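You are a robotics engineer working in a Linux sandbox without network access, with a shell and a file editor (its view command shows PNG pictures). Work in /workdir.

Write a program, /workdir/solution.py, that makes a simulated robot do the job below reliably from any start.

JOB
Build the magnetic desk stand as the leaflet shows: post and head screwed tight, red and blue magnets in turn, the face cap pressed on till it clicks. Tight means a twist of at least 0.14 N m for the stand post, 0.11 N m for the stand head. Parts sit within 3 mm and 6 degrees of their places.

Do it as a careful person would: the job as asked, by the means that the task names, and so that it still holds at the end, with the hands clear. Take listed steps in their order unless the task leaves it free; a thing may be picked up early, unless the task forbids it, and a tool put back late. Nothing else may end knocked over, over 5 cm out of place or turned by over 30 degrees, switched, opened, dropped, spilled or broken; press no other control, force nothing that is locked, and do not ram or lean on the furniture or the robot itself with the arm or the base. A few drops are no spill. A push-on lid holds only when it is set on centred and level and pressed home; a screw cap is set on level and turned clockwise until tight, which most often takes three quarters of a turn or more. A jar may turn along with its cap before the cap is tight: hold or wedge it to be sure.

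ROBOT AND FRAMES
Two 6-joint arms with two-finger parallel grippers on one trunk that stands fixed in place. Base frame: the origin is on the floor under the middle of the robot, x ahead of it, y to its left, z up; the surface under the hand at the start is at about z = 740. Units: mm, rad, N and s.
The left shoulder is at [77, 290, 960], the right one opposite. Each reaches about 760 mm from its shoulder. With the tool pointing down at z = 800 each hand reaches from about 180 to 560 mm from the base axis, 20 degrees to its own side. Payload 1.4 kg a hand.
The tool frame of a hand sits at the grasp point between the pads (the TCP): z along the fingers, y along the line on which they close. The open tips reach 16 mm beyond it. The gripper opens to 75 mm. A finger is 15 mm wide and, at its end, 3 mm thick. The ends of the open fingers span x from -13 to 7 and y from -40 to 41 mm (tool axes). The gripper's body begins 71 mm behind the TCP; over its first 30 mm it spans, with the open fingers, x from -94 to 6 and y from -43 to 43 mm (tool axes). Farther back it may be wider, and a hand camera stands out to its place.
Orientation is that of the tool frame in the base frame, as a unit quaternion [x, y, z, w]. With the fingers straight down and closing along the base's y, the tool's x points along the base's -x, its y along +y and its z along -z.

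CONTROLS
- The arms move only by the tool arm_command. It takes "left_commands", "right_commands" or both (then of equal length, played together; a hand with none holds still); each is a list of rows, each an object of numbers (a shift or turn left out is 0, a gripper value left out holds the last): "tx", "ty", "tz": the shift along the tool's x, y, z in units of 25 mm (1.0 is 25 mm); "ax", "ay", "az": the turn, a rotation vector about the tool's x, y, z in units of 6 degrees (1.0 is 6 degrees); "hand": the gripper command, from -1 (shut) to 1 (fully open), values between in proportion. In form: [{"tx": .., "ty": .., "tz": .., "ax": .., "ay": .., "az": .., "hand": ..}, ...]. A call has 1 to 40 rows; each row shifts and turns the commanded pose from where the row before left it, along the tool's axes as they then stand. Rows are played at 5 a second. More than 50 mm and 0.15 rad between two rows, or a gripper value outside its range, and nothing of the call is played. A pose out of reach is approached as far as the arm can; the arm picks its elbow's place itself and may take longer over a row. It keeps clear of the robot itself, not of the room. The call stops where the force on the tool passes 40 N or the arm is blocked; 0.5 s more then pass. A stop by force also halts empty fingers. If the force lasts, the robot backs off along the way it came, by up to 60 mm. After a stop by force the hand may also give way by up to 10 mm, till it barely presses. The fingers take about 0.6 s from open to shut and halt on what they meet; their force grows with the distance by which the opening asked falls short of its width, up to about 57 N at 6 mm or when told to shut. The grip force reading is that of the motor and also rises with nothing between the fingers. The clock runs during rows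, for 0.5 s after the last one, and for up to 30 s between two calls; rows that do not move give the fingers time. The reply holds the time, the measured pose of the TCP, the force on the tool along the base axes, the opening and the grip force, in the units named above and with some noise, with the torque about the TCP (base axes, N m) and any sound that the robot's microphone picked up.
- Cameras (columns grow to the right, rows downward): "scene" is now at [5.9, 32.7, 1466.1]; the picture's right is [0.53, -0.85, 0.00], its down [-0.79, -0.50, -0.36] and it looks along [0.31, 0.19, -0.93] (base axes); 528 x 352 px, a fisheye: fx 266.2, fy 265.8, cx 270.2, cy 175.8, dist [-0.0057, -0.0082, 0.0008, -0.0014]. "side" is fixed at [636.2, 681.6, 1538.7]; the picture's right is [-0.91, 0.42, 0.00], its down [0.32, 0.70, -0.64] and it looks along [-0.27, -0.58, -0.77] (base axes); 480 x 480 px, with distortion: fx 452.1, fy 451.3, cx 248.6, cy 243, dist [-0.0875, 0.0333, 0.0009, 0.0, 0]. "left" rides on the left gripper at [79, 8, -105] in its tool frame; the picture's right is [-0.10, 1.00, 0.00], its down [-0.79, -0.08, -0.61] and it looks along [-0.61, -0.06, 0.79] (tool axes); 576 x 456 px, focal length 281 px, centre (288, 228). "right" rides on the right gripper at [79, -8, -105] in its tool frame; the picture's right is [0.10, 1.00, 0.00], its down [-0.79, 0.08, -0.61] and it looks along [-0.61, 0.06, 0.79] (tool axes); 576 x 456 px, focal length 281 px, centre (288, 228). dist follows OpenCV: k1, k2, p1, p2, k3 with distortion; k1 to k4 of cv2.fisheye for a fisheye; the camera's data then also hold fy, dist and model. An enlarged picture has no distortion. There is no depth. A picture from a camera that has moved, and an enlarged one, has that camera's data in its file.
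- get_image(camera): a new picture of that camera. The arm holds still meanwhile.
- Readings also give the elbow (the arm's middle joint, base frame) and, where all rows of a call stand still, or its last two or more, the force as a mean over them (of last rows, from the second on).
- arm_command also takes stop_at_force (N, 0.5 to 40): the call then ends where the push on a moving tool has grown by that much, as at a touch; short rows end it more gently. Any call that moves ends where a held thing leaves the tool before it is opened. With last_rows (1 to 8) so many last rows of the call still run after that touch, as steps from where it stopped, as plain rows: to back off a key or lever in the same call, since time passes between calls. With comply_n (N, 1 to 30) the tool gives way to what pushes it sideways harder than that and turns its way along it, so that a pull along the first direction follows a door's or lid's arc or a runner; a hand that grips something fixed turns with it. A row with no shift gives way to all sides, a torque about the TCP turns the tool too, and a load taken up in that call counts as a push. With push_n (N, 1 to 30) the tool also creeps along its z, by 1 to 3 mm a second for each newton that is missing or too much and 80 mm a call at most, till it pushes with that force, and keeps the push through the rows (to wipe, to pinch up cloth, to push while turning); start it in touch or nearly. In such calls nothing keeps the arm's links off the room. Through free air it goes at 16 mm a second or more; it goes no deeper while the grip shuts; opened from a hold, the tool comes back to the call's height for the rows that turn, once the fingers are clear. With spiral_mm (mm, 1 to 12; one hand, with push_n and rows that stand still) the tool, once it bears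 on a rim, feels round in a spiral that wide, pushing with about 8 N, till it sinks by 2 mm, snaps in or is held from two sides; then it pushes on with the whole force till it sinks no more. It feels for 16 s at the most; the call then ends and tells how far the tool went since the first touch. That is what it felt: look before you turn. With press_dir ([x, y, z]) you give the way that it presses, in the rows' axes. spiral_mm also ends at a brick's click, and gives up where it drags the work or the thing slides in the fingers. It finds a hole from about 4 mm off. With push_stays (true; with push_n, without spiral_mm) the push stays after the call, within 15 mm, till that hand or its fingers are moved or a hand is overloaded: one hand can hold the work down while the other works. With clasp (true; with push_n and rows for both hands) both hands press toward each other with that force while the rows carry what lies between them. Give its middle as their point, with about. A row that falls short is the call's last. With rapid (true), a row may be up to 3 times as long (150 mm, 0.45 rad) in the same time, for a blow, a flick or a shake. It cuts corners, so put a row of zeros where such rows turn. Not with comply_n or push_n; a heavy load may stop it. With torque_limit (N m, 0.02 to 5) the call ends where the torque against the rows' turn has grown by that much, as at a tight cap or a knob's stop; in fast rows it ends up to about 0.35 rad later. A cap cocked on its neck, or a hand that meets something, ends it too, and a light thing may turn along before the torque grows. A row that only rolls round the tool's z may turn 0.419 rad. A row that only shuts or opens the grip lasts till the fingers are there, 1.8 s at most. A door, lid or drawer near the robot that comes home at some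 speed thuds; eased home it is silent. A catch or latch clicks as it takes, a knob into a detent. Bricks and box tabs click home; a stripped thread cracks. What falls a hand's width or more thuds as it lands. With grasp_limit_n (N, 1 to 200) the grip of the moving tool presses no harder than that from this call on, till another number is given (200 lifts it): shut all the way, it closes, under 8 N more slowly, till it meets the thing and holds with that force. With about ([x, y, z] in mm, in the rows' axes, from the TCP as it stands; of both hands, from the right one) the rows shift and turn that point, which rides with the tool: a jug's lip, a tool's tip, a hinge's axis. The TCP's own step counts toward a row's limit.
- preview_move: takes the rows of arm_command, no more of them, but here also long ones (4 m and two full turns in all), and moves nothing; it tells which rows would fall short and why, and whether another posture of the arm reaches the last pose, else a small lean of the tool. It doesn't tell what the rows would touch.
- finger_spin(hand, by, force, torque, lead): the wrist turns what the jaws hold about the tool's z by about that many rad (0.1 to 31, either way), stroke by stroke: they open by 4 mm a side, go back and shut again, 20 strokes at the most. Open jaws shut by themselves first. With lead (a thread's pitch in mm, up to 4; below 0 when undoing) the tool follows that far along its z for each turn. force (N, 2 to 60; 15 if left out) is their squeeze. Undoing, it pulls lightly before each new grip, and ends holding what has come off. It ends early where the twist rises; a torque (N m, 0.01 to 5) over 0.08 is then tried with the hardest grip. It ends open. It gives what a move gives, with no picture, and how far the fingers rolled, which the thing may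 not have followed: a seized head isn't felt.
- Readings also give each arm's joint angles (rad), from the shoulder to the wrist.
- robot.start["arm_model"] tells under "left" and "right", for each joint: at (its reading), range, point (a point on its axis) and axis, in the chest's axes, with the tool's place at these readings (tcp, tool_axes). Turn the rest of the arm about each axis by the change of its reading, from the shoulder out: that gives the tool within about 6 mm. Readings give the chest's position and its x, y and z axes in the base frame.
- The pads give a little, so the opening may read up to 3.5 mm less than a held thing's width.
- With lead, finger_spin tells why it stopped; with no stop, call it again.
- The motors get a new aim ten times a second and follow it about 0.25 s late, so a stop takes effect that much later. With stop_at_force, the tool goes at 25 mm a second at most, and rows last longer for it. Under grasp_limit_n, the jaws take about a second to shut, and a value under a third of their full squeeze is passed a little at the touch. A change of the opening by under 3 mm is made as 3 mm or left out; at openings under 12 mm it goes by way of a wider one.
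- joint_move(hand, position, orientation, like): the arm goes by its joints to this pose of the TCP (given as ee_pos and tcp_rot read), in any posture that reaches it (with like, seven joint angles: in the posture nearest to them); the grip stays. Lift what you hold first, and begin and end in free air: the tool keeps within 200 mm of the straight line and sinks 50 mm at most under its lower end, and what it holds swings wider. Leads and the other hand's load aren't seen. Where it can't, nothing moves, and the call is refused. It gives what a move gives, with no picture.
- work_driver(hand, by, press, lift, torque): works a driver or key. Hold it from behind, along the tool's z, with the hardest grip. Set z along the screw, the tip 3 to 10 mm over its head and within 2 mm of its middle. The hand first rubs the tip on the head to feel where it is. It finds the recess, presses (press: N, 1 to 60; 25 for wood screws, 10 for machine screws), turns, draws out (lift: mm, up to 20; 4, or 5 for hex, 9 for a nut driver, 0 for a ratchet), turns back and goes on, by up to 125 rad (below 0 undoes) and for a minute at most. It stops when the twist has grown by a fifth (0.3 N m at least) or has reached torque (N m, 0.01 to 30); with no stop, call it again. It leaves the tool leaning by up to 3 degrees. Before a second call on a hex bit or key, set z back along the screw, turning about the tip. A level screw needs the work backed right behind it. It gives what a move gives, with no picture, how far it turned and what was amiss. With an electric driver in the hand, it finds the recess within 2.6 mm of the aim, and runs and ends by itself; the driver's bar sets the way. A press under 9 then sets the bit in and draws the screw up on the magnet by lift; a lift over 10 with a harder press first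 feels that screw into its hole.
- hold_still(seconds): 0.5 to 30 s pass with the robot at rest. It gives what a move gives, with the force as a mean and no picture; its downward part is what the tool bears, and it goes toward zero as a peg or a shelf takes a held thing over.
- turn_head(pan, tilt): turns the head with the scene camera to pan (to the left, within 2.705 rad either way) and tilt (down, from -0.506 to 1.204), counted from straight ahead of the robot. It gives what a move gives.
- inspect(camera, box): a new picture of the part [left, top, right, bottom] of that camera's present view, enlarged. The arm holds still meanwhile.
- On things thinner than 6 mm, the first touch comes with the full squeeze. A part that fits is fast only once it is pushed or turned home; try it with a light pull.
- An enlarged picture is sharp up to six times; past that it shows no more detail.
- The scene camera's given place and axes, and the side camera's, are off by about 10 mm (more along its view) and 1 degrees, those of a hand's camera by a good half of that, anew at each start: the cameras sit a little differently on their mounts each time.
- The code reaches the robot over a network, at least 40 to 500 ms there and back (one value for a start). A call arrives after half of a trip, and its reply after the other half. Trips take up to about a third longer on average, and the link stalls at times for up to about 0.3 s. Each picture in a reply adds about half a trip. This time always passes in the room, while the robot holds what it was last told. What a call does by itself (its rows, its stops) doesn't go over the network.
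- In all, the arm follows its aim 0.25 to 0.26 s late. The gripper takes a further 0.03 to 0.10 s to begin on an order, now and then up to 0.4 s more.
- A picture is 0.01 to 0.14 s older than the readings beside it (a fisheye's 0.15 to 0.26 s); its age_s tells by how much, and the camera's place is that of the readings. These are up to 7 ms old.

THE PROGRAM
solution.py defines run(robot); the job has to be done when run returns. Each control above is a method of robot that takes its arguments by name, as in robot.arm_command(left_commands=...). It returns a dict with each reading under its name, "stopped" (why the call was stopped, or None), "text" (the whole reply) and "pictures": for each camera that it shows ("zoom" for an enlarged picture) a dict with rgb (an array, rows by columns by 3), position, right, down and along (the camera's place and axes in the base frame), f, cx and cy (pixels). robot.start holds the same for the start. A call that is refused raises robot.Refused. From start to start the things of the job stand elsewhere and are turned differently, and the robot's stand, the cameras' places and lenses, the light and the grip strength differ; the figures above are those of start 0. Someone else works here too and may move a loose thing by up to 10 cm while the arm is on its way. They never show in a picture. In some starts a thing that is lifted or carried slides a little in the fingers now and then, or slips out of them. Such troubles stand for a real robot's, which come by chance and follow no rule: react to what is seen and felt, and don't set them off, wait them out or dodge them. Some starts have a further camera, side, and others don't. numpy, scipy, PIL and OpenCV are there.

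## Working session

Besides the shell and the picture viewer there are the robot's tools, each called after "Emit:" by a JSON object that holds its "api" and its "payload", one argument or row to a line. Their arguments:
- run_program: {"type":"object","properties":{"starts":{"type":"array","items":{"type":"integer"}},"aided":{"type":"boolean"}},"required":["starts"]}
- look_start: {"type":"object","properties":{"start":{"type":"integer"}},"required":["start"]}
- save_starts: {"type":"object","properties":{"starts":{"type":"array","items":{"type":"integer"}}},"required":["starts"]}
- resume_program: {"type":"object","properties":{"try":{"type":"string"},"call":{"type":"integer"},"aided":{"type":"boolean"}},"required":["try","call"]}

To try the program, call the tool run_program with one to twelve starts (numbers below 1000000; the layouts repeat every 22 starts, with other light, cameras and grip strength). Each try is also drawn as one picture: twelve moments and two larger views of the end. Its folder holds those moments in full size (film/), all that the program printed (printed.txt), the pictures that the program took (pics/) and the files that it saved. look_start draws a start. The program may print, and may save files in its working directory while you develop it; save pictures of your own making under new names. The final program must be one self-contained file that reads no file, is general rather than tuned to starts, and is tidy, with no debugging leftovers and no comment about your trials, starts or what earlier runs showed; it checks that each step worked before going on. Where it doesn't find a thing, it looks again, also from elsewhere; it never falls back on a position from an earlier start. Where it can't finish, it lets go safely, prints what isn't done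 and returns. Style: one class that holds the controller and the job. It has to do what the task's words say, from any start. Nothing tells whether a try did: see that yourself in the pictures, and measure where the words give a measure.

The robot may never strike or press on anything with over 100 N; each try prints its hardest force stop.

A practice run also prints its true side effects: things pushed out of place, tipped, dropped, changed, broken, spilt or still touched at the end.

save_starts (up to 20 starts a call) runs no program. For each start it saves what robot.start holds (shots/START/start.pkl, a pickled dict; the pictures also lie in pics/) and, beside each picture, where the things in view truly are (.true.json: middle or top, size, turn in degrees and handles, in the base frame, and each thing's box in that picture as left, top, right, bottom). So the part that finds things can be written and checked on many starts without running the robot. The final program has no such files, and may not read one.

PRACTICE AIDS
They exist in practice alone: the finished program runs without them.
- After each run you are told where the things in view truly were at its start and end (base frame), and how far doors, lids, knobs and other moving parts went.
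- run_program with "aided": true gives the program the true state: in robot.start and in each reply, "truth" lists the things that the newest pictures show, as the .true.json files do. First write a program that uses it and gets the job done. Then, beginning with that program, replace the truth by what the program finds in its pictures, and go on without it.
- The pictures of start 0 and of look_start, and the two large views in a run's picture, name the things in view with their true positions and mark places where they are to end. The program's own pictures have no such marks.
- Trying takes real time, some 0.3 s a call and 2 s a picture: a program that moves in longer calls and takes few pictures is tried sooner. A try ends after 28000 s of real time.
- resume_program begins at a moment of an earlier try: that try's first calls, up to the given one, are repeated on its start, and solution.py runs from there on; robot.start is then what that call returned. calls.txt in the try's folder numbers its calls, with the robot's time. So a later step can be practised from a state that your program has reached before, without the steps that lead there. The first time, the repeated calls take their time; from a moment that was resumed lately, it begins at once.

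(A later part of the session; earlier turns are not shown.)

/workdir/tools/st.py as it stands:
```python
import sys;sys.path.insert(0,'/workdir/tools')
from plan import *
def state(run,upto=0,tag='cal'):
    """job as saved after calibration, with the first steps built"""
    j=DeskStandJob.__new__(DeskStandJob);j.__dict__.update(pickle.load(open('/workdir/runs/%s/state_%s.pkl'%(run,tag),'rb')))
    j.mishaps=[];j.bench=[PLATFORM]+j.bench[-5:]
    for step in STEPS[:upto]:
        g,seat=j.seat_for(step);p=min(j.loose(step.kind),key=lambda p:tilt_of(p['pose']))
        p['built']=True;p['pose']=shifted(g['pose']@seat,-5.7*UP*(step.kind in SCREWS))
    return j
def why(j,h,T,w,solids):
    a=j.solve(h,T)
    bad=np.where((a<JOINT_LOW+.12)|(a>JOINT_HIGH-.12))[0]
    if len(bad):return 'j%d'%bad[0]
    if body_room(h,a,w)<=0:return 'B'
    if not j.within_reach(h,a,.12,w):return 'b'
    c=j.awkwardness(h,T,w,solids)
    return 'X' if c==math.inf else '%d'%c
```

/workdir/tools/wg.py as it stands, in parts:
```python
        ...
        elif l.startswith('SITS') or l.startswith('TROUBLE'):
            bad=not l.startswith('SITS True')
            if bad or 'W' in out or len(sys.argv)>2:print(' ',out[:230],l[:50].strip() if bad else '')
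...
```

```bash
cd /workdir && cat src/60_screw.py src/70_job.py src/90_run.py build.sh dev/base.py dev/t8.py
```

```text
    # ------------------------------------------------------------ screwing and pressing

    def twist(self, hand, axis):
        """The torque (N m) against a clockwise turn about an upright axis."""
        lever = (self.tool(hand)[:3, 3] - axis) / 1000
        return self.now[hand + "_moment"][2] + np.cross(lever, self.now[hand + "_wrist_force"])[2]

    def swing(self, hand, T, axis, start, end, force=0 * UP):
        """Lead the tool about an upright axis from one angle to another, both counted from T, as is the force it exerts."""
        turns = np.linspace(start, end, int(abs(end - start) / (0.07 if force.any() else 0.12)) + 2)
        path = np.array([self.solve(hand, turned(T, rot_z(turn), axis)) for turn in turns])
        way = np.clip(np.gradient(path, axis=0) / (abs(turns[1] - turns[0]) + 1e-9) / 0.02, -1, 1)
        self.play(hand, [self.lead(hand, a, w) + self.pressing(hand, a, axis, rot_z(turn) @ force)
                         for a, w, turn in zip(path, way, turns)], rest=1)

    def plan_strokes(self, hand, part, height):
        """How good a hand is for working on top of the stand, its pitch, and the yaws between which it can turn."""
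        kind, place = part["kind"], frame(part["pose"][:3, 3])
        solids = self.obstacles(self.built())
        middle = heading(place[:3, 3] - arm_base(hand))
        ways = []
        for degrees in range(10, 56, 5):
            def easy(yaw):
                T = place @ grip_pose(kind, yaw, degrees * DEG, height)
                a = self.solve(hand, T)
                return (self.within_reach(hand, a, 0.2) and a[2] > 0.9 and
                        clearance(moved_balls(T, arm_balls(hand, a, 75)), solids) > 15)

            first, last = (len(list(itertools.takewhile(easy, middle + side * np.arange(0, 51, 5) * DEG))) - 1
                           for side in (1, -1))
            worth = first + last - degrees / 2 + (hand in self.out) - 100 * (first + last < 8)
            ways.append((worth, hand, degrees * DEG, middle + 5 * DEG * first, middle - 5 * DEG * last))
        return max(ways)

    def see_screw(self, hand, part, guide):
        """Measure where a part that is being screwed stands; returns that, and how high it is on its guide."""
        points = np.r_[part_points(part["kind"], part["pose"]), part_points(guide["kind"], guide["pose"])]
        view = self.look(hand, points[np.abs(points[:, 2] - part["pose"][2, 3]) < 60], 8)
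        below = self.see_stand(view, guide, 10, part)
        expected = below @ inverse(guide["pose"]) @ part["pose"]
        poses = [expected @ frame(R=rot_z(a * DEG)) for a in range(0, 60 if part["kind"] == "head" else 1, 10)]
        seen, _, share = max((fit_shape(self.screened(view, part), SHAPES[part["kind"]], T,
                                        (T, spread(0.7, 0.7, 1.5, 0.5, 0.5, 10)), (9, 6, 4, 3, 2)) for T in poses),
                             key=lambda fit: fit[2])
        if share < 0.35:
            raise Trouble("the %s is not seen on the %s" % (part["kind"], guide["kind"]))
        height = offset(below, seen)[2]
        part["pose"] = frame(guide["pose"][:3, 3] + height * UP, rot_z(heading(seen[:3, 0])))
        return seen, height - SCREWS[part["kind"]].home

    def stroke(self, hand, part, T, axis, brace, span, step, push, enough):
        """Turn the gripped part clockwise in steps, by span or till the last two twists read are enough.

        The hand presses down so that the loose foot does not turn along. Returns the turn and the twists."""
        axis = np.r_[axis[:2], T[2, 3] - 10]
        twists, turn, inside = [], 0.0, apply(inverse(T), axis)
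        while turn < span - 1e-6 and not (len(twists) > 1 and np.mean(twists[-2:]) > enough):
            start, turn = turn, min(turn + step, span)
            self.swing(hand, T, axis, -start, -turn, brace - push * UP)
            twists.append(self.twist(hand, axis))
            if twists[-1] > enough + 0.1:
                twists.append(twists[-1])
            if np.linalg.norm((apply(self.tool(hand), inside) - axis)[:2]) > 5 + 0.3 * push:
                break       # the stand has begun to roll away on its rim
        part["pose"] = part["pose"] @ frame(R=rot_z(-turn))
        self.play(hand, [self.slack(hand)], rest=1)
        return turn, twists

    @staticmethod
    def braced(brace, walk):
        """A stand that a stroke tips onto its rim walks across the tilt. The side force that is to keep it upright."""
        return limited(brace - limited(0.15 * rot_z(-70 * DEG) @ (walk * (1, 1, 0)), 1.2), 3.5)

    def tighten(self, step):
        """Run a part down its thread in long strokes, then pull it tight in short ones that cannot tip the stand."""
        kind, (part,), (guide,), screw = step.kind, self.built(step.kind), self.built(step.guide), SCREWS[step.kind]
        worth, hand, pitch, first, last = max(self.plan_strokes(hand, part, screw.height) for hand in SIDE)
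        if worth < -50:
            raise Trouble("no hand can turn the %s" % kind)

        def grip(pose, yaw):
            return frame(pose[:3, 3]) @ grip_pose(kind, yaw, pitch, screw.height)

        width, middle = min(GRIPS[kind].width + 24, 75), (first + last) / 2
        over = part_balls(kind)[:, 2].max() - screw.height + 15
        self.travel(hand, self.above(hand, grip(part["pose"], middle), TIPS, over), width)
        seen, left = self.see_screw(hand, part, guide)
        self.glide(hand, grip(seen, middle), TIPS)
        yaw, idle, snug, margin, brace = middle, [0.06] * 3, False, 0.09, 0 * UP
        for _ in range(int(6 * 2 * math.pi / (first - last)) + 10):
            start = middle + 15 * DEG if snug else first
            self.swing(hand, grip(seen, start), seen[:3, 3], yaw - start, 0)
            before, (seen, left) = seen, self.see_screw(hand, part, guide)
            brace = self.braced(brace, (seen - before)[:3, 3])
            self.trim(hand, grip(seen, start), TIPS, 1.2, 3)
            self.set_jaws(hand, 0)
            if not -4.5 < self.opening(hand) - GRIPS[kind].width < 1.5:
                raise Trouble("the fingers did not close on the %s" % kind)
            friction = np.median(idle)      # the twist read while the thread runs free is the arm's own
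            if snug:
                way = 36 * DEG, 3 * DEG, 22, friction + screw.twist + margin
            else:
                way = first - last, first - last if left > 1.0 else 12 * DEG, 15, friction + 0.06
            turn, twists = self.stroke(hand, part, grip(seen, start), seen[:3, 3], rot_z(start - middle) @ brace, *way)
            yaw = start - turn
            self.set_jaws(hand, width)
            reached = np.mean(twists[-2:])
            if snug and reached > way[-1]:
                break
            if snug and reached > friction + screw.twist:
                margin = max(margin - 0.02, 0.035)
            idle += [] if snug else twists
            snug = left < -0.1 or left < 2 and reached > friction + 0.05
        else:
            raise Trouble("the %s does not come tight" % kind)
        _, left = self.see_screw(hand, part, guide)
        self.glide(hand, shifted(self.tool(hand), over * UP), TIPS)
        if left > 2:
            raise Trouble("the %s has jammed on its thread" % kind)
        part["pose"][2, 3] = guide["pose"][2, 3] + screw.home

    def press(self, step):
        """Press the cap home with the shut fingertips, harder and harder till it clicks."""
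        (part,), (guide,) = self.built(step.kind), self.built(step.guide)
        _, hand, pitch, first, last = max(self.plan_strokes(hand, part, CAP_TOP) for hand in SIDE)
        grip = grip_pose(step.kind, (first + last) / 2, pitch, CAP_TOP)
        self.travel(hand, self.above(hand, frame(part["pose"][:3, 3]) @ grip, TIPS, 25), 0)
        view = self.look(hand, part_points(step.kind, part["pose"]), 25)
        T = frame(self.see_stand(view, guide, 7)[:3, 3] + step.height * UP) @ grip
        self.glide(hand, shifted(T, 8 * UP), TIPS)
        self.trim(hand, T, TIPS, 0.8)
        self.sink(hand, self.height_over(hand, T, TIPS) + 2)
        a = self.angles(hand)
        for push in (7, 12, 17, 22, 26, 30):
            if not self.clicked:
                self.play(hand, [self.lead(hand, a, SHOULDER) + self.pressing(hand, a, apply(T, TIPS), -push * UP)], rest=3)
        self.play(hand, [self.slack(hand)], rest=1)
        self.glide(hand, shifted(T, 30 * UP), TIPS)
        if not self.clicked:
            part["built"] = False
            raise Trouble("the cap does not click")

    # ------------------------------------------------------------ the job

    def release(self):
        """After a mishap: put down what is still held and lift the hands clear."""
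        for hand in sorted(self.out):
            if self.held and self.opening(hand) > GRIPS[self.held["kind"]].width - 5:
                self.put_aside(hand)
            elif self.held:
                self.parts = [p for p in self.parts if p is not self.held]
                self.held = None
            else:
                self.play(hand, [self.slack(hand)], rest=1)
                self.set_jaws(hand, min(self.opening(hand) + 12, 75))
            self.glide(hand, shifted(self.tool(hand), 40 * UP), TIPS)

    def put_aside(self, hand):
        part, kind = self.held, self.held["kind"]
        self.glide(hand, shifted(self.tool(hand), 45 * UP), TIPS)
        solids = self.obstacles()
        spots = self.free_spots(hand, span_of(kind) + 8)[::7][:6]
        poses = [frame(spot, rot_z(yaw * DEG)) for spot in spots for yaw in range(0, 360, 15)]
        goal = min(poses, key=lambda T: self.awkwardness(hand, T @ inverse(part["grasp"]), GRIPS[kind].width + 12, solids))
        self.set_down(hand, goal, goal)

    def persist(self, action, *details):
        """Do something, and try it again after a mishap."""
        self.mishaps = []
        for attempt in range(8):
            try:
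                if attempt:
                    self.release()
                    self.survey()
                return action(*details)
            except (Trouble, self.robot.Refused) as trouble:
                last = trouble
                self.mishaps += [self.tool(hand) for hand in self.out]
        raise Trouble(str(last))

    def build(self, number):
        """Do one step of the leaflet, or what is left of it."""
        step = STEPS[number]
        if len(self.built(step.kind)) < STEPS[:number + 1].count(step):
            self.place(step)
        if step.kind in SCREWS:
            self.tighten(step)
        if step.kind == "cap":
            self.press(step)

    def withdraw(self):
        for hand in sorted(self.out):
            self.park(hand)

    def run(self):
        done = 0
        try:
            self.persist(self.survey)
            for hand in ("right", "left"):
                self.persist(self.calibrate, hand)
            while done < len(STEPS):
                self.persist(self.build, done)
                done += 1
            print("The desk stand is built.")
        except Trouble as trouble:
            print("Stopped because %s. Not done: %s." % (trouble, ", ".join(step.kind for step in STEPS[done:])))
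        for action in (self.release, self.withdraw)[done == len(STEPS):]:
            try:
                action()
            except (Trouble, self.robot.Refused) as trouble:
                print("The hands are not clear: %s." % trouble)


def run(robot):
    DeskStandJob(robot).run()
#!/bin/bash
# usage: build.sh [dev tail file]; without one builds the final program
cd /workdir
if [ -n "$1" ]; then cat src/[0-8]*.py "$@" > solution.py; else cat src/*.py > solution.py; fi
python3 -m py_compile solution.py

import pickle,time,os,sys
np.set_printoptions(precision=2,suppress=True,linewidth=200)
KIND={'stand foot':'foot','ballast weight':'ballast','foot cover':'cover','trim ring':'ring','stand post':'post','stand head':'head','red magnet':'red','blue magnet':'blue','face cap':'cap'}
LOG=open('log.txt','w')
def say(*a):
    LOG.write(' '.join(('%.2f'%x if isinstance(x,float) else str(x)) for x in a)+'\n');LOG.flush()
VIEWS=[];_fit=fit_shape;_make=make_view
os.makedirs('v',exist_ok=True)
def retire(v):
    if 'rgb' not in v:return
    im=v['rgb'].copy()
    for i,((n,T,s,px,_),col) in enumerate(zip(v['fits'].values(),[(255,0,255),(255,255,0),(0,255,255),(255,128,0)]*20)):
        for p in px: cv2.circle(im,tuple(np.round(p*16).astype(int)),10,col,-1,cv2.LINE_AA,4)
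        cv2.putText(im,'%s %.2f'%(n,s),(5,30+16*i),0,.5,col)
    cv2.imwrite('v/%03d.jpg'%v['n'],im[...,::-1])
    pickle.dump({**{k:x for k,x in v.items() if k not in('lab','edges','maps','rgb')},'png':cv2.imencode('.png',v['rgb'])[1]},open('v/%03d.pkl'%v['n'],'wb'))
    for k in('lab','edges','maps','rgb','screens'):v.pop(k,None)
def make_view(p,pose):
    v=_make(p,pose);v['n']=len(VIEWS);v['fits']={};VIEWS.append(v)
    for o in VIEWS[:-3]:retire(o)
    return v
def name_of(shape):
    return next((k for k,s in SHAPES.items() if s is shape),'stand' if 'pieces' in shape else 'other')
def fit_shape(view,shape,T,prior,*a,**k):
    r=_fit(view,shape,T,prior,*a,**k);n=name_of(shape)
    if 'fits' in view:
        key=(n,tuple(np.round(prior[0][:2,3]/25)) if n in('red','ballast') else 0)
        if r[2]>view['fits'].get(key,(0,0,-1))[2]:view['fits'][key]=(n,r[0],r[2],seen_edges(view,shape,r[0],7)[1],list(view['screens']))
    return r
WR=[]
def dump(j):
    pickle.dump(WR,open('wr.pkl','wb'))
    for v in VIEWS:retire(v)
class Spy:
    def __init__(s,r):s.r=r;s.start=r.start;s.Refused=r.Refused;s.n=0
    def __getattr__(s,k):
        f=getattr(s.r,k)
        def g(**kw):
            s.n+=1;r=f(**kw);s.last=r
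            t=[l for l in r['text'].split('\n') if any(w in l.lower() for w in('sound','click','thud','crack','heard','short','stopped'))]
            if t or r.get('stopped'):say('  !call',s.n,k,r.get('stopped'),t)
            return r
        return g
STATE=('aim','lag','errors','sightings','lens','out','held','parts','foot','pallet','bench')
def save(j,tag):
    pickle.dump({'call':j.robot.n,**{k:v for k,v in j.__dict__.items() if k not in('robot','now')}},open('state_%s.pkl'%tag,'wb'));say('STATE',tag,'call',j.robot.n)
def load(j,path):
    j.__dict__.update(pickle.load(open(path,'rb')))
def begin(robot,run=None,tag=None):
    global AIDED
    AIDED='truth' in robot.start;robot=Spy(robot)
    if run is None:return DeskStandJob(robot)
    import glob
    j=DeskStandJob.__new__(DeskStandJob);j.robot=robot;load(j,glob.glob('/workdir/runs/%s*/state_%s.pkl'%(run,tag))[0]);robot.n=j.__dict__.pop('call',29)
    j.now=robot.hold_still(seconds=0.5)
    if not hasattr(j,'optics'):j.optics={h:(281.,np.array([576.,456.])) for h in SIDE}
    return j
def true_of(j,kind):
    return [(t['centre'],t['yaw'],t['tilt']) for t in j.robot.last.get('truth',[]) if KIND.get(t['name'])==kind]
def from_truth(j,s):
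    sys.path.insert(0,'/workdir/tools');from truth import truth
    for t in truth(s%22):
        c=np.array(t['centre'])
        if t['name']=='desk stand pallet':j.pallet=frame((c[0],c[1],MAT))
        if t['name'] in KIND:
            k=KIND[t['name']];yaw=t['yaw']*DEG+(math.pi/2 if k in('ballast','foot') else 0)
            j.parts.append(dict(kind=k,pose=frame((c[0],c[1],t['foot_top_z'][0]),rot_z(yaw)),built=k=='foot'))
    j.foot=next(p for p in j.parts if p['kind']=='foot')
    box=lambda lo,hi:hull(apply(j.pallet,corners(lo,hi)))
    j.bench=[box((-210,-900,-300),(700,900,-12)),box((-150,-350,-12),(150,350,0)),hull(apply(j.pallet,[(x,y,z) for y in(-300,370) for x,z in((175,-12),(320,230),(450,230),(450,-12))]))]
def trace(cls,name,after):
    f=getattr(cls,name)
    def g(self,*a,**k):
        n=self.robot.n;r=f(self,*a,**k)
        try:after(self,r,self.robot.n-n,*a,**k)
        except Exception as e:say('trace',name,repr(e))
        return r
    setattr(cls,name,g)
def off(A,B):
    e=offset(A,B);return np.r_[e[:3],e[3:]/DEG]
def woff(A,B):
    return np.r_[B[:3,3]-A[:3,3],rot_log(B[:3,:3]@A[:3,:3].T)/DEG]
def fits():
    v=VIEWS[-1];return 'v%d '%v['n']+' '.join('%s %.2f'%(f[0],f[2]) for f in v['fits'].values())
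J=DeskStandJob
trace(J,'trim',lambda j,r,n,h,T,pt,*a,**k:say('   trim',n,r,apply(j.tool(h),pt)-apply(T,pt)) if VERB>1 or not r else 0)
trace(J,'see_part',lambda j,r,n,h,p,d,o=():say(' see',fits(),p['pose'][:3,3],'tilt',tilt_of(p['pose'])/DEG) if VERB else 0)
trace(J,'watch',lambda j,r,n,h,g,s,d,**k:say(' watch',fits(),'guide',woff(g['pose']@s,r)[:3],'held',woff(r,j.tool(h)@j.held['grasp']),'grasp',j.held['grasp'][:3,3]) if VERB else 0)
trace(J,'pick',lambda j,r,n,w:say('PICK',w.part['kind'],w.hand,'cost',float(w.cost),'pitch',round(math.degrees(math.atan2(np.cross(w.hold[:3,1],UP)@w.hold[:3,2],-w.hold[2,2]))),'lean',round(tilt_of(w.goal)/DEG),'at',w.pose[:3,3].round(),'calls',n,'open',j.opening(w.hand),'grasp',w.part['grasp'][:3,3],'#',j.robot.n))
trace(J,'calibrate',lambda j,r,n,h:n and say('CAL',h,len(j.sightings[h]),'res',np.abs([off(k,j.tool(h,a)@rel) for a,rel,k,W in j.sightings[h]]).max(0),'off',j.errors[h][5:11]/DEG,'lens',j.lens[h][:3,3]))
VERB=2
trace(J,'steer',lambda j,r,n,h,goal,free=ALL_JOINTS,*a,**k:say('   steer miss',(j.angles(h)-goal)*free/DEG,'at',goal,'#',j.robot.n) if not k.get('touching') and np.abs((j.angles(h)-goal)*free).max()>1.8*DEG else 0)
VERB=1
trace(J,'play',lambda j,r,n,h,*a,**k:WR.append((h,j.aim[h].copy(),j.angles(h),j.now[h+'_wrist_force'],j.now[h+'_moment'],j.held and j.held['kind'])))
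trace(J,'sits',lambda j,r,n,h,p,g,s,w=2:say('SITS',r,p['kind'],fits(),off(g['pose']@s,p['pose']),'foot',j.foot['pose'][:2,3],heading(j.foot['pose'][:3,0])/DEG,true_of(j,'foot')))
def _st(j,r,n,h,p,T,ax,brace,span,step,push,enough):
    aim,a,f=WR[-2][1:4];e=woff(turned(T,rot_z(-r[0]),ax),j.tool(h,a));j.robot.get_image(camera=h) if AIDED else 0
    say(' stroke %d'%(r[0]/DEG),'p%d'%push,' '.join('%d'%(100*t) for t in r[1]),'/%d'%(100*enough),'F',f,'b',brace[:2].round(1),'at',ax[:2].round(1),'left %.1f'%(p['pose'][2,3]-j.built({'post':'foot','head':'post'}[p['kind']])[0]['pose'][2,3]-SCREWS[p['kind']].home),true_of(j,p['kind']),true_of(j,'foot'),'#',j.robot.n)
trace(J,'stroke',_st)
trace(J,'wiggle',lambda j,r,n,h,T,p,d:say('  wiggle',n,j.held['kind'],'sank %.1f of %.1f'%(forward(h,WR[-n-1][2])[2,3]-forward(h,WR[-1][2])[2,3],d),j.now[h+'_wrist_force']))
trace(J,'press',lambda j,r,n,s:say('PRESSED',n,[w[3] for w in WR[-5:-2]],fits()))
trace(J,'see_screw',lambda j,r,n,h,p,g:say(' screw',fits(),'left',r[1]) if VERB>1 else 0)
trace(J,'plan_strokes',lambda j,r,n,h,p,z:say('strokes',r[0],r[1],np.array(r[2:])/DEG))
_lg=J.let_go
def let_go(j,h,*a):
    p=j.held;say(' release',p['kind'],'z %.1f'%((j.tool(h)@p['grasp'])[2,3]-MAT),j.now[h+'_wrist_force']);_lg(j,h,*a)
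J.let_go=let_go
AIDED=False
trace(J,'take_stock',lambda j,r,n,v:say('STOCK v%d'%v['n'],' '.join('%s%s%s'%(p['kind'],tuple(int(x) for x in p['pose'][:2,3]),'t%d'%(tilt_of(p['pose'])/DEG) if tilt_of(p['pose'])>.1 else '') for p in j.loose()).replace(', ',','),'#',j.robot.n))
trace(J,'set_down',lambda j,r,n,h,p,q:say('SETDOWN',h,p[:3,3],'#',j.robot.n))
class Trouble(RuntimeError):
    def __init__(s,m):super().__init__(m);say('TROUBLE',m,fits() if VIEWS else '')
START=int(os.getcwd().split('start')[-1])
trace(J,'build',lambda j,r,n,i:say('BUILT',i,STEPS[i].kind,'#',j.robot.n))
trace(J,'calibrate',lambda j,r,n,h:h=='left' and save(j,'cal'))
def run(robot):
    j=begin(robot)
    try:j.run();say('END',j.robot.n)
    finally:dump(j);say('lag',j.lag['left']/DEG,j.lag['right']/DEG,'kick',j.kick['left'].ravel()/DEG)
```

```bash
cd /workdir; cat tools/odd.py tools/lg.sh tools/ed.py; W=220 tools/lg.sh 036_start10 'stroke|BUILT' | head -70
```

```text
import sys;sys.path.insert(0,'/workdir/tools')
from st import *
def desc(j,w):
    if w is None or w.hand is None:return 'None'
    f=lambda T:'%s y%d p%d c%s'%(T[:2,3].astype(int),heading(np.cross(T[:3,1],UP))/DEG,math.degrees(math.atan2(np.cross(T[:3,1],UP)@T[:3,2],-T[2,2])),why(j,w.hand,T,GRIPS[w.part['kind']].width+10,j.obstacles([w.part])))
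    return 'c%.0f %s: %s -> %s'%(w.cost,w.hand,f(w.pose@w.hold),f(w.goal@w.hold))
def trial(j,p,tag=''):
    step=next(s for s in STEPS if s.kind==p['kind']);g,seat=j.seat_for(step);seat=g['pose']@seat
    print('==',tag,p['kind'],p['pose'][:3,3].round(),'tilt %d'%(tilt_of(p['pose'])/DEG))
    for k in range(4):
        t=time.time();w=j.plan(p,seat);w.cost<AWKWARD or 1
        d=w.cost>AWKWARD and j.detour(w,seat)
        if not d:print('  direct',desc(j,w),flush=True);break
        print('  detour',desc(j,d),'%.0fs'%(time.time()-t),flush=True);p['pose']=d.rest

CAL=[pickle.load(open(f,'rb')) for f in sorted(glob.glob('/workdir/runs/03[4-9]*/state_cal.pkl'))]
CALN=[int(f.split('start')[1].split('/')[0]) for f in sorted(glob.glob('/workdir/runs/03[4-9]*/state_cal.pkl'))]
def oddjob(n,c,kind):
    j=job(n);j.errors=CAL[c]['errors'];j.lens=CAL[c]['lens']
    d=CAL[c]['pallet'][:3,3]-job(CALN[c]%22).pallet[:3,3]
    T=[t for t in truth(n) if t['name'] in KIND]
    for p,t in zip(j.parts,T):
        k=p['kind'];ctr=np.array(t['centre'])
        if 80<t['tilt']<100:p['pose']=shifted(resting(k,rot_z((t['yaw']-90)*DEG)@rot_y(90*DEG)),(*ctr[:2],TABLE))
        elif 5<t['tilt']<80:
            o=(ctr-j.pallet[:3,3])[:2]/PALLET;a=heading(o*(np.abs(o)==np.abs(o).max()))
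            p['pose']=shifted(resting(k,rot_z(a)@rot_y(t['tilt']*DEG)),(*ctr[:2],TABLE))
        p['pose']=shifted(p['pose'],d)
    j.pallet=shifted(j.pallet,d);j.bench=j.bench[:1]+placed(j.bench[1:],frame(d))
    for step in STEPS:
        p=min(j.loose(step.kind),key=lambda p:tilt_of(p['pose']))
        if step.kind==kind and (tilt_of(p['pose'])>.1 or len(j.loose(kind))==1):return j,p
        g,seat=j.seat_for(step);p['built']=True;p['pose']=shifted(g['pose']@seat,-5.7*UP*(step.kind in SCREWS))@frame(R=rot_z(c*17*DEG*(step.kind=='head')))
if __name__=='__main__':
    for a in sys.argv[2:]:
        n,kind=a.split(':')
        for c in eval(sys.argv[1]):trial(*oddjob(int(n),c,kind),'%s cal%d'%(n,c))
#!/bin/bash
# usage: lg.sh run_start [grep pattern]
cut -c1-${W:-200} /workdir/runs/$1/log.txt | sed 's/\.0\([],]\)/\1/g; s/  */ /g' | grep -E "${2:-.}"
def sub(path,old,new):
    s=open(path).read()
    assert s.count(old)==1,(path,s.count(old),old)
    open(path,'w').write(s.replace(old,new))
def between(path,a,b,new):
    s=open(path).read()
    i=s.index(a);j=s.index(b,i) if b else len(s)
    open(path,'w').write(s[:i]+new+s[j:])
BUILT 0 ballast # 102
BUILT 1 ballast # 143
BUILT 2 cover # 185
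BUILT 3 ring # 226
strokes 16.00 left [ 10. 10.73 -89.27]
strokes 15.00 right [10. 96.08 -3.92]
 stroke 100 p15 5 /12 F [-2.1, -1.1, 12.1] b [-0.1 0. ] at [383.3 36.9] left 5.2 [] [] # 265
 stroke 100 p15 9 /12 F [-0.1, -1.8, 14.5] b [-0.1 -0.1] at [383.3 37.6] left 4.6 [] [] # 273
 stroke 100 p15 7 /12 F [0.5, -1.2, 13.6] b [-0.2 -0.1] at [383.9 37.8] left 4.2 [] [] # 280
 stroke 100 p15 9 /12 F [-0.7, -1.7, 13.5] b [-0.2 -0.3] at [383.1 39.3] left 3.9 [] [] # 287
 stroke 100 p15 7 /12 F [0.1, -2.2, 13.5] b [-0.2 -0.4] at [383. 39.8] left 3.6 [] [] # 294
 stroke 100 p15 8 /12 F [0.1, -3.2, 14.6] b [-0.2 -0.5] at [382.8 40.5] left 3.4 [] [] # 302
 stroke 100 p15 10 /13 F [-0.9, -2.5, 13.9] b [-0.1 -0.6] at [382.5 40.8] left 2.9 [] [] # 309
 stroke 100 p15 6 /13 F [-1.1, -1.5, 14.5] b [-0.2 -0.7] at [382.7 41.8] left 2.7 [] [] # 316
 stroke 100 p15 9 /13 F [-0.3, -2, 13.7] b [-0.3 -0.7] at [383.1 41.8] left 2.3 [] [] # 323
 stroke 100 p15 5 /13 F [-1.3, -2.3, 12.8] b [-0.2 -0.9] at [382.4 43.1] left 2.0 [] [] # 330
 stroke 100 p15 11 /13 F [0, -2, 13.6] b [-0.3 -1. ] at [382.4 43.5] left 1.7 [] [] # 337
 stroke 100 p15 6 /13 F [-1.3, -2.4, 14.4] b [-0.3 -1.1] at [382.4 44.2] left 1.4 [] [] # 345
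 stroke 100 p15 3 /13 F [0.2, -2.8, 14.2] b [-0.2 -1.2] at [381.7 44.9] left 1.1 [] [] # 353
 stroke 100 p15 5 4 10 10 9 9 9 4 7 /13 F [2.6, -2.6, 14.3] b [-0.2 -1.2] at [381.4 45. ] left 0.8 [] [] # 368
 stroke 48 p15 4 7 11 20 /13 F [0.6, -2.2, 11.5] b [-0.2 -1.4] at [381.2 46. ] left 0.5 [] [] # 378
 stroke 9 p22 26 31 32 /30 F [1.5, -2.5, 18.7] b [-0.9 -1.1] at [380.4 46.1] left 0.3 [] [] # 387
BUILT 4 post # 390
strokes 16.00 left [ 10. 11.47 -88.53]
strokes 15.00 right [10. 97.13 -2.87]
 stroke 99 p15 2 /12 F [-3, 1.4, 9.5] b [-0.4 -0.3] at [381.1 46.7] left 4.7 [] [] # 433
 stroke 99 p15 8 /12 F [-1.3, -0.1, 14.4] b [-0.3 -1.2] at [378.1 51.9] left 4.5 [] [] # 441
 stroke 99 p15 5 /12 F [-0.8, -0.7, 14.3] b [-0.1 -1.9] at [375.4 55.9] left 4.3 [] [] # 449
 stroke 99 p15 5 /12 F [-0.2, 0.2, 13.7] b [ 0.3 -2.7] at [371.4 59.8] left 4.0 [] [] # 458
 stroke 99 p15 6 /12 F [-0.5, -0.2, 13.4] b [ 0.4 -3.2] at [369.4 62.8] left 3.5 [] [] # 465
 stroke 99 p15 8 /12 F [-0.1, -0.8, 14.4] b [ 0.6 -3.5] at [366.1 66.5] left 3.2 [] [] # 474
 stroke 99 p15 11 /12 F [-0.1, -2, 14.3] b [ 0.6 -3.5] at [364.4 69.7] left 2.8 [] [] # 482
 stroke 99 p15 5 /12 F [0.4, -0.9, 13.4] b [ 0.5 -3.5] at [363.4 72.3] left 2.5 [] [] # 493
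 stroke 99 p15 7 /12 F [-0.3, -0.9, 13.9] b [ 0.4 -3.5] at [362.9 74.5] left 2.1 [] [] # 503
 stroke 99 p15 9 /12 F [1.3, -1.7, 14] b [ 0.4 -3.5] at [360.4 79.4] left 1.7 [] [] # 511
 stroke 99 p15 5 /12 F [0.7, -0.9, 13.9] b [ 0.5 -3.5] at [358.4 82.7] left 1.4 [] [] # 521
 stroke 99 p15 6 /12 F [-0.7, -0.7, 13.5] b [ 0.5 -3.5] at [356.2 85.7] left 1.1 [] [] # 529
 stroke 99 p15 7 8 7 0 9 12 10 3 9 /12 F [-0.7, 0.3, 13.8] b [ 0.6 -3.4] at [353.8 88.9] left 0.7 [] [] # 544
 stroke 99 p15 5 8 8 7 10 6 10 8 8 /12 F [-0.3, -1.3, 14.1] b [ 0.7 -3.4] at [349.6 94.6] left 0.3 [] [] # 560
 stroke 99 p15 5 9 10 7 12 10 9 6 3 /13 F [0.2, 0.4, 14.9] b [ 0.8 -3.4] at [344.2 100.9] left 0.0 [] [] # 577
 stroke 60 p15 5 10 5 12 15 /13 F [-0.1, 0.9, 15.1] b [ 0.8 -3.4] at [340.5 106.3] left -0.5 [] [] # 589
 stroke 24 p22 12 18 19 19 16 19 21 18 /27 F [-0.8, -0.9, 20.9] b [-1. -3.4] at [334.8 110.6] left -0.6 [] [] # 606
 stroke 18 p22 24 18 21 21 26 28 /25 F [0, -1.6, 20] b [-0.8 -3.4] at [325.9 118.2] left -0.9 [] [] # 620
BUILT 5 head # 623
BUILT 6 red # 654
BUILT 7 red # 691
BUILT 8 red # 722
BUILT 9 blue # 747
BUILT 10 blue # 774
BUILT 11 blue # 810
strokes 15.00 left [ 10. 15.92 -84.08]
strokes 8.50 right [ 25. 107.95 7.95]
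BUILT 12 cap # 860
```

```bash
cd /workdir && for s in 10 24 27 36 37; do echo == $s; W=220 tools/lg.sh 036_start$s 'SITS.*(ring|post|head|red)' | sed 's/SITS True //; s/v[0-9].*foot \[/ [/' | head -5; done; W=220 tools/lg.sh 036_start24 'stroke|BUILT [45]' | sed -n 18,48p; ls runs/036_start10 runs/036_start10/film
```

```text
== 10
ring  [381.02 33.71] -1.86 []
post  [383.52 35.29] -1.58 []
head  [379.81 45.42] -0.67 []
red  [323.59 118.07] 0.09 []
red  [322.53 118.65] -0.00 []
== 24
ring  [426.59 87.5 ] 179.42 []
post  [426.77 86.03] 179.32 []
head  [425.31 98.23] -179.73 []
red  [392.25 151.26] 178.90 []
red  [391.7 151.1] 178.92 []
== 27
ring  [441.91 43.02] -179.13 []
post  [442.92 43.16] -178.93 []
head  [439.22 51.06] 179.99 []
red  [428.76 66.24] 178.74 []
red  [426.8 71.65] 178.88 []
== 36
ring  [424.09 -1.59] -1.39 []
post  [426.84 0.22] -2.54 []
head  [429.87 8.11] -7.10 []
red  [432.82 3.89] -6.74 []
red  [433.3 3.97] -6.85 []
== 37
ring  [434.08 0.05] -179.04 []
post  [434.45 -0.54] -179.02 []
head  [431.39 9.64] 176.49 []
red  [429.26 3.55] 176.46 []
red  [428.35 9.36] 176.74 []
 stroke 6 p22 37 36 /29 F [3.3, -2.3, 18.5] b [-1.3 -1.3] at [424.3 99.3] left -0.1 [] [] # 368
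BUILT 4 post # 371
strokes 16.00 left [ 10. 21.09 -78.91]
strokes -1.00 right [40. 97.46 2.46]
 stroke 99 p15 7 /12 F [-3.2, -0.3, 10.3] b [-0.1 -0.3] at [425.2 100.5] left 4.3 [] [] # 429
 stroke 99 p15 8 /12 F [-2.7, -1.5, 13.8] b [-0.1 -0.4] at [424.8 101.1] left 4.2 [] [] # 437
 stroke 99 p15 6 /12 F [-2, -0.7, 13.1] b [-0.1 -0.6] at [424.4 102.4] left 3.9 [] [] # 444
 stroke 99 p15 7 /12 F [-3.1, 0, 14] b [-0. -1.] at [423.2 104.7] left 3.6 [] [] # 452
 stroke 99 p15 6 /12 F [-1.4, -0.8, 12.3] b [ 0. -1.5] at [421.4 108. ] left 3.2 [] [] # 460
 stroke 99 p15 10 /12 F [-0.8, -0.6, 13.4] b [ 0.3 -2.2] at [418.3 111.6] left 2.9 [] [] # 468
 stroke 99 p15 11 /12 F [-0.9, 0.2, 14.1] b [ 0.5 -2.8] at [415.7 115. ] left 2.5 [] [] # 476
 stroke 99 p15 9 /13 F [-0.5, -0.8, 13.3] b [ 0.7 -3.4] at [413.1 118.2] left 2.2 [] [] # 485
 stroke 99 p15 9 /13 F [-0.1, -0.4, 12.8] b [ 0.7 -3.4] at [411.6 120.1] left 1.8 [] [] # 492
 stroke 99 p15 7 /13 F [0, -2, 14.2] b [ 0.7 -3.4] at [410.7 122.2] left 1.5 [] [] # 499
 stroke 99 p15 8 /13 F [-0.3, -1, 14.7] b [ 0.7 -3.4] at [409.4 124.3] left 1.1 [] [] # 506
 stroke 99 p15 7 9 7 10 6 6 7 6 8 /13 F [-0.9, -0.9, 11.9] b [ 0.7 -3.4] at [408.2 126.5] left 0.7 [] [] # 521
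 stroke 99 p15 7 5 12 5 14 7 7 7 6 /13 F [-0.7, -1, 14] b [ 0.7 -3.4] at [407.5 127.3] left 0.4 [] [] # 537
 stroke 99 p15 5 8 4 10 8 9 6 7 3 /13 F [0.9, -1.2, 13.2] b [ 0.6 -3.4] at [406.8 129.3] left 0.1 [] [] # 553
 stroke 99 p15 2 8 3 8 8 8 7 12 11 /13 F [1.1, 0.9, 10.4] b [ 0.6 -3.4] at [403.5 135.1] left -0.1 [] [] # 569
strokes 15.00 left [ 10. 25.53 -74.47]
strokes -4.00 right [40. 93.36 13.36]
 stroke 24 p15 18 24 24 /12 F [-1.2, -1, 10.9] b [-0.2 -0.4] at [396.2 150.1] left -1.3 [] [] # 595
 stroke 15 p22 18 19 25 31 38 /32 F [0.5, -1.7, 16.6] b [-0.1 -0.7] at [392.1 150.3] left -0.5 [] [] # 606
BUILT 5 head # 609
strokes 16.00 left [ 10. 25.51 -74.49]
strokes -5.00 right [ 50. 103.62 3.62]
runs/036_start10:
calls.txt
film
film.png
log.txt
pics
printed.txt
solution.py
state_cal.pkl
v
wr.pkl

runs/036_start10/film:
00_0s.png
01_52s.png
02_119s.png
03_198s.png
04_308s.png
05_485s.png
06_680s.png
07_886s.png
08_1090s.png
09_1346s.png
10_1662s.png
11_1955s.png
```

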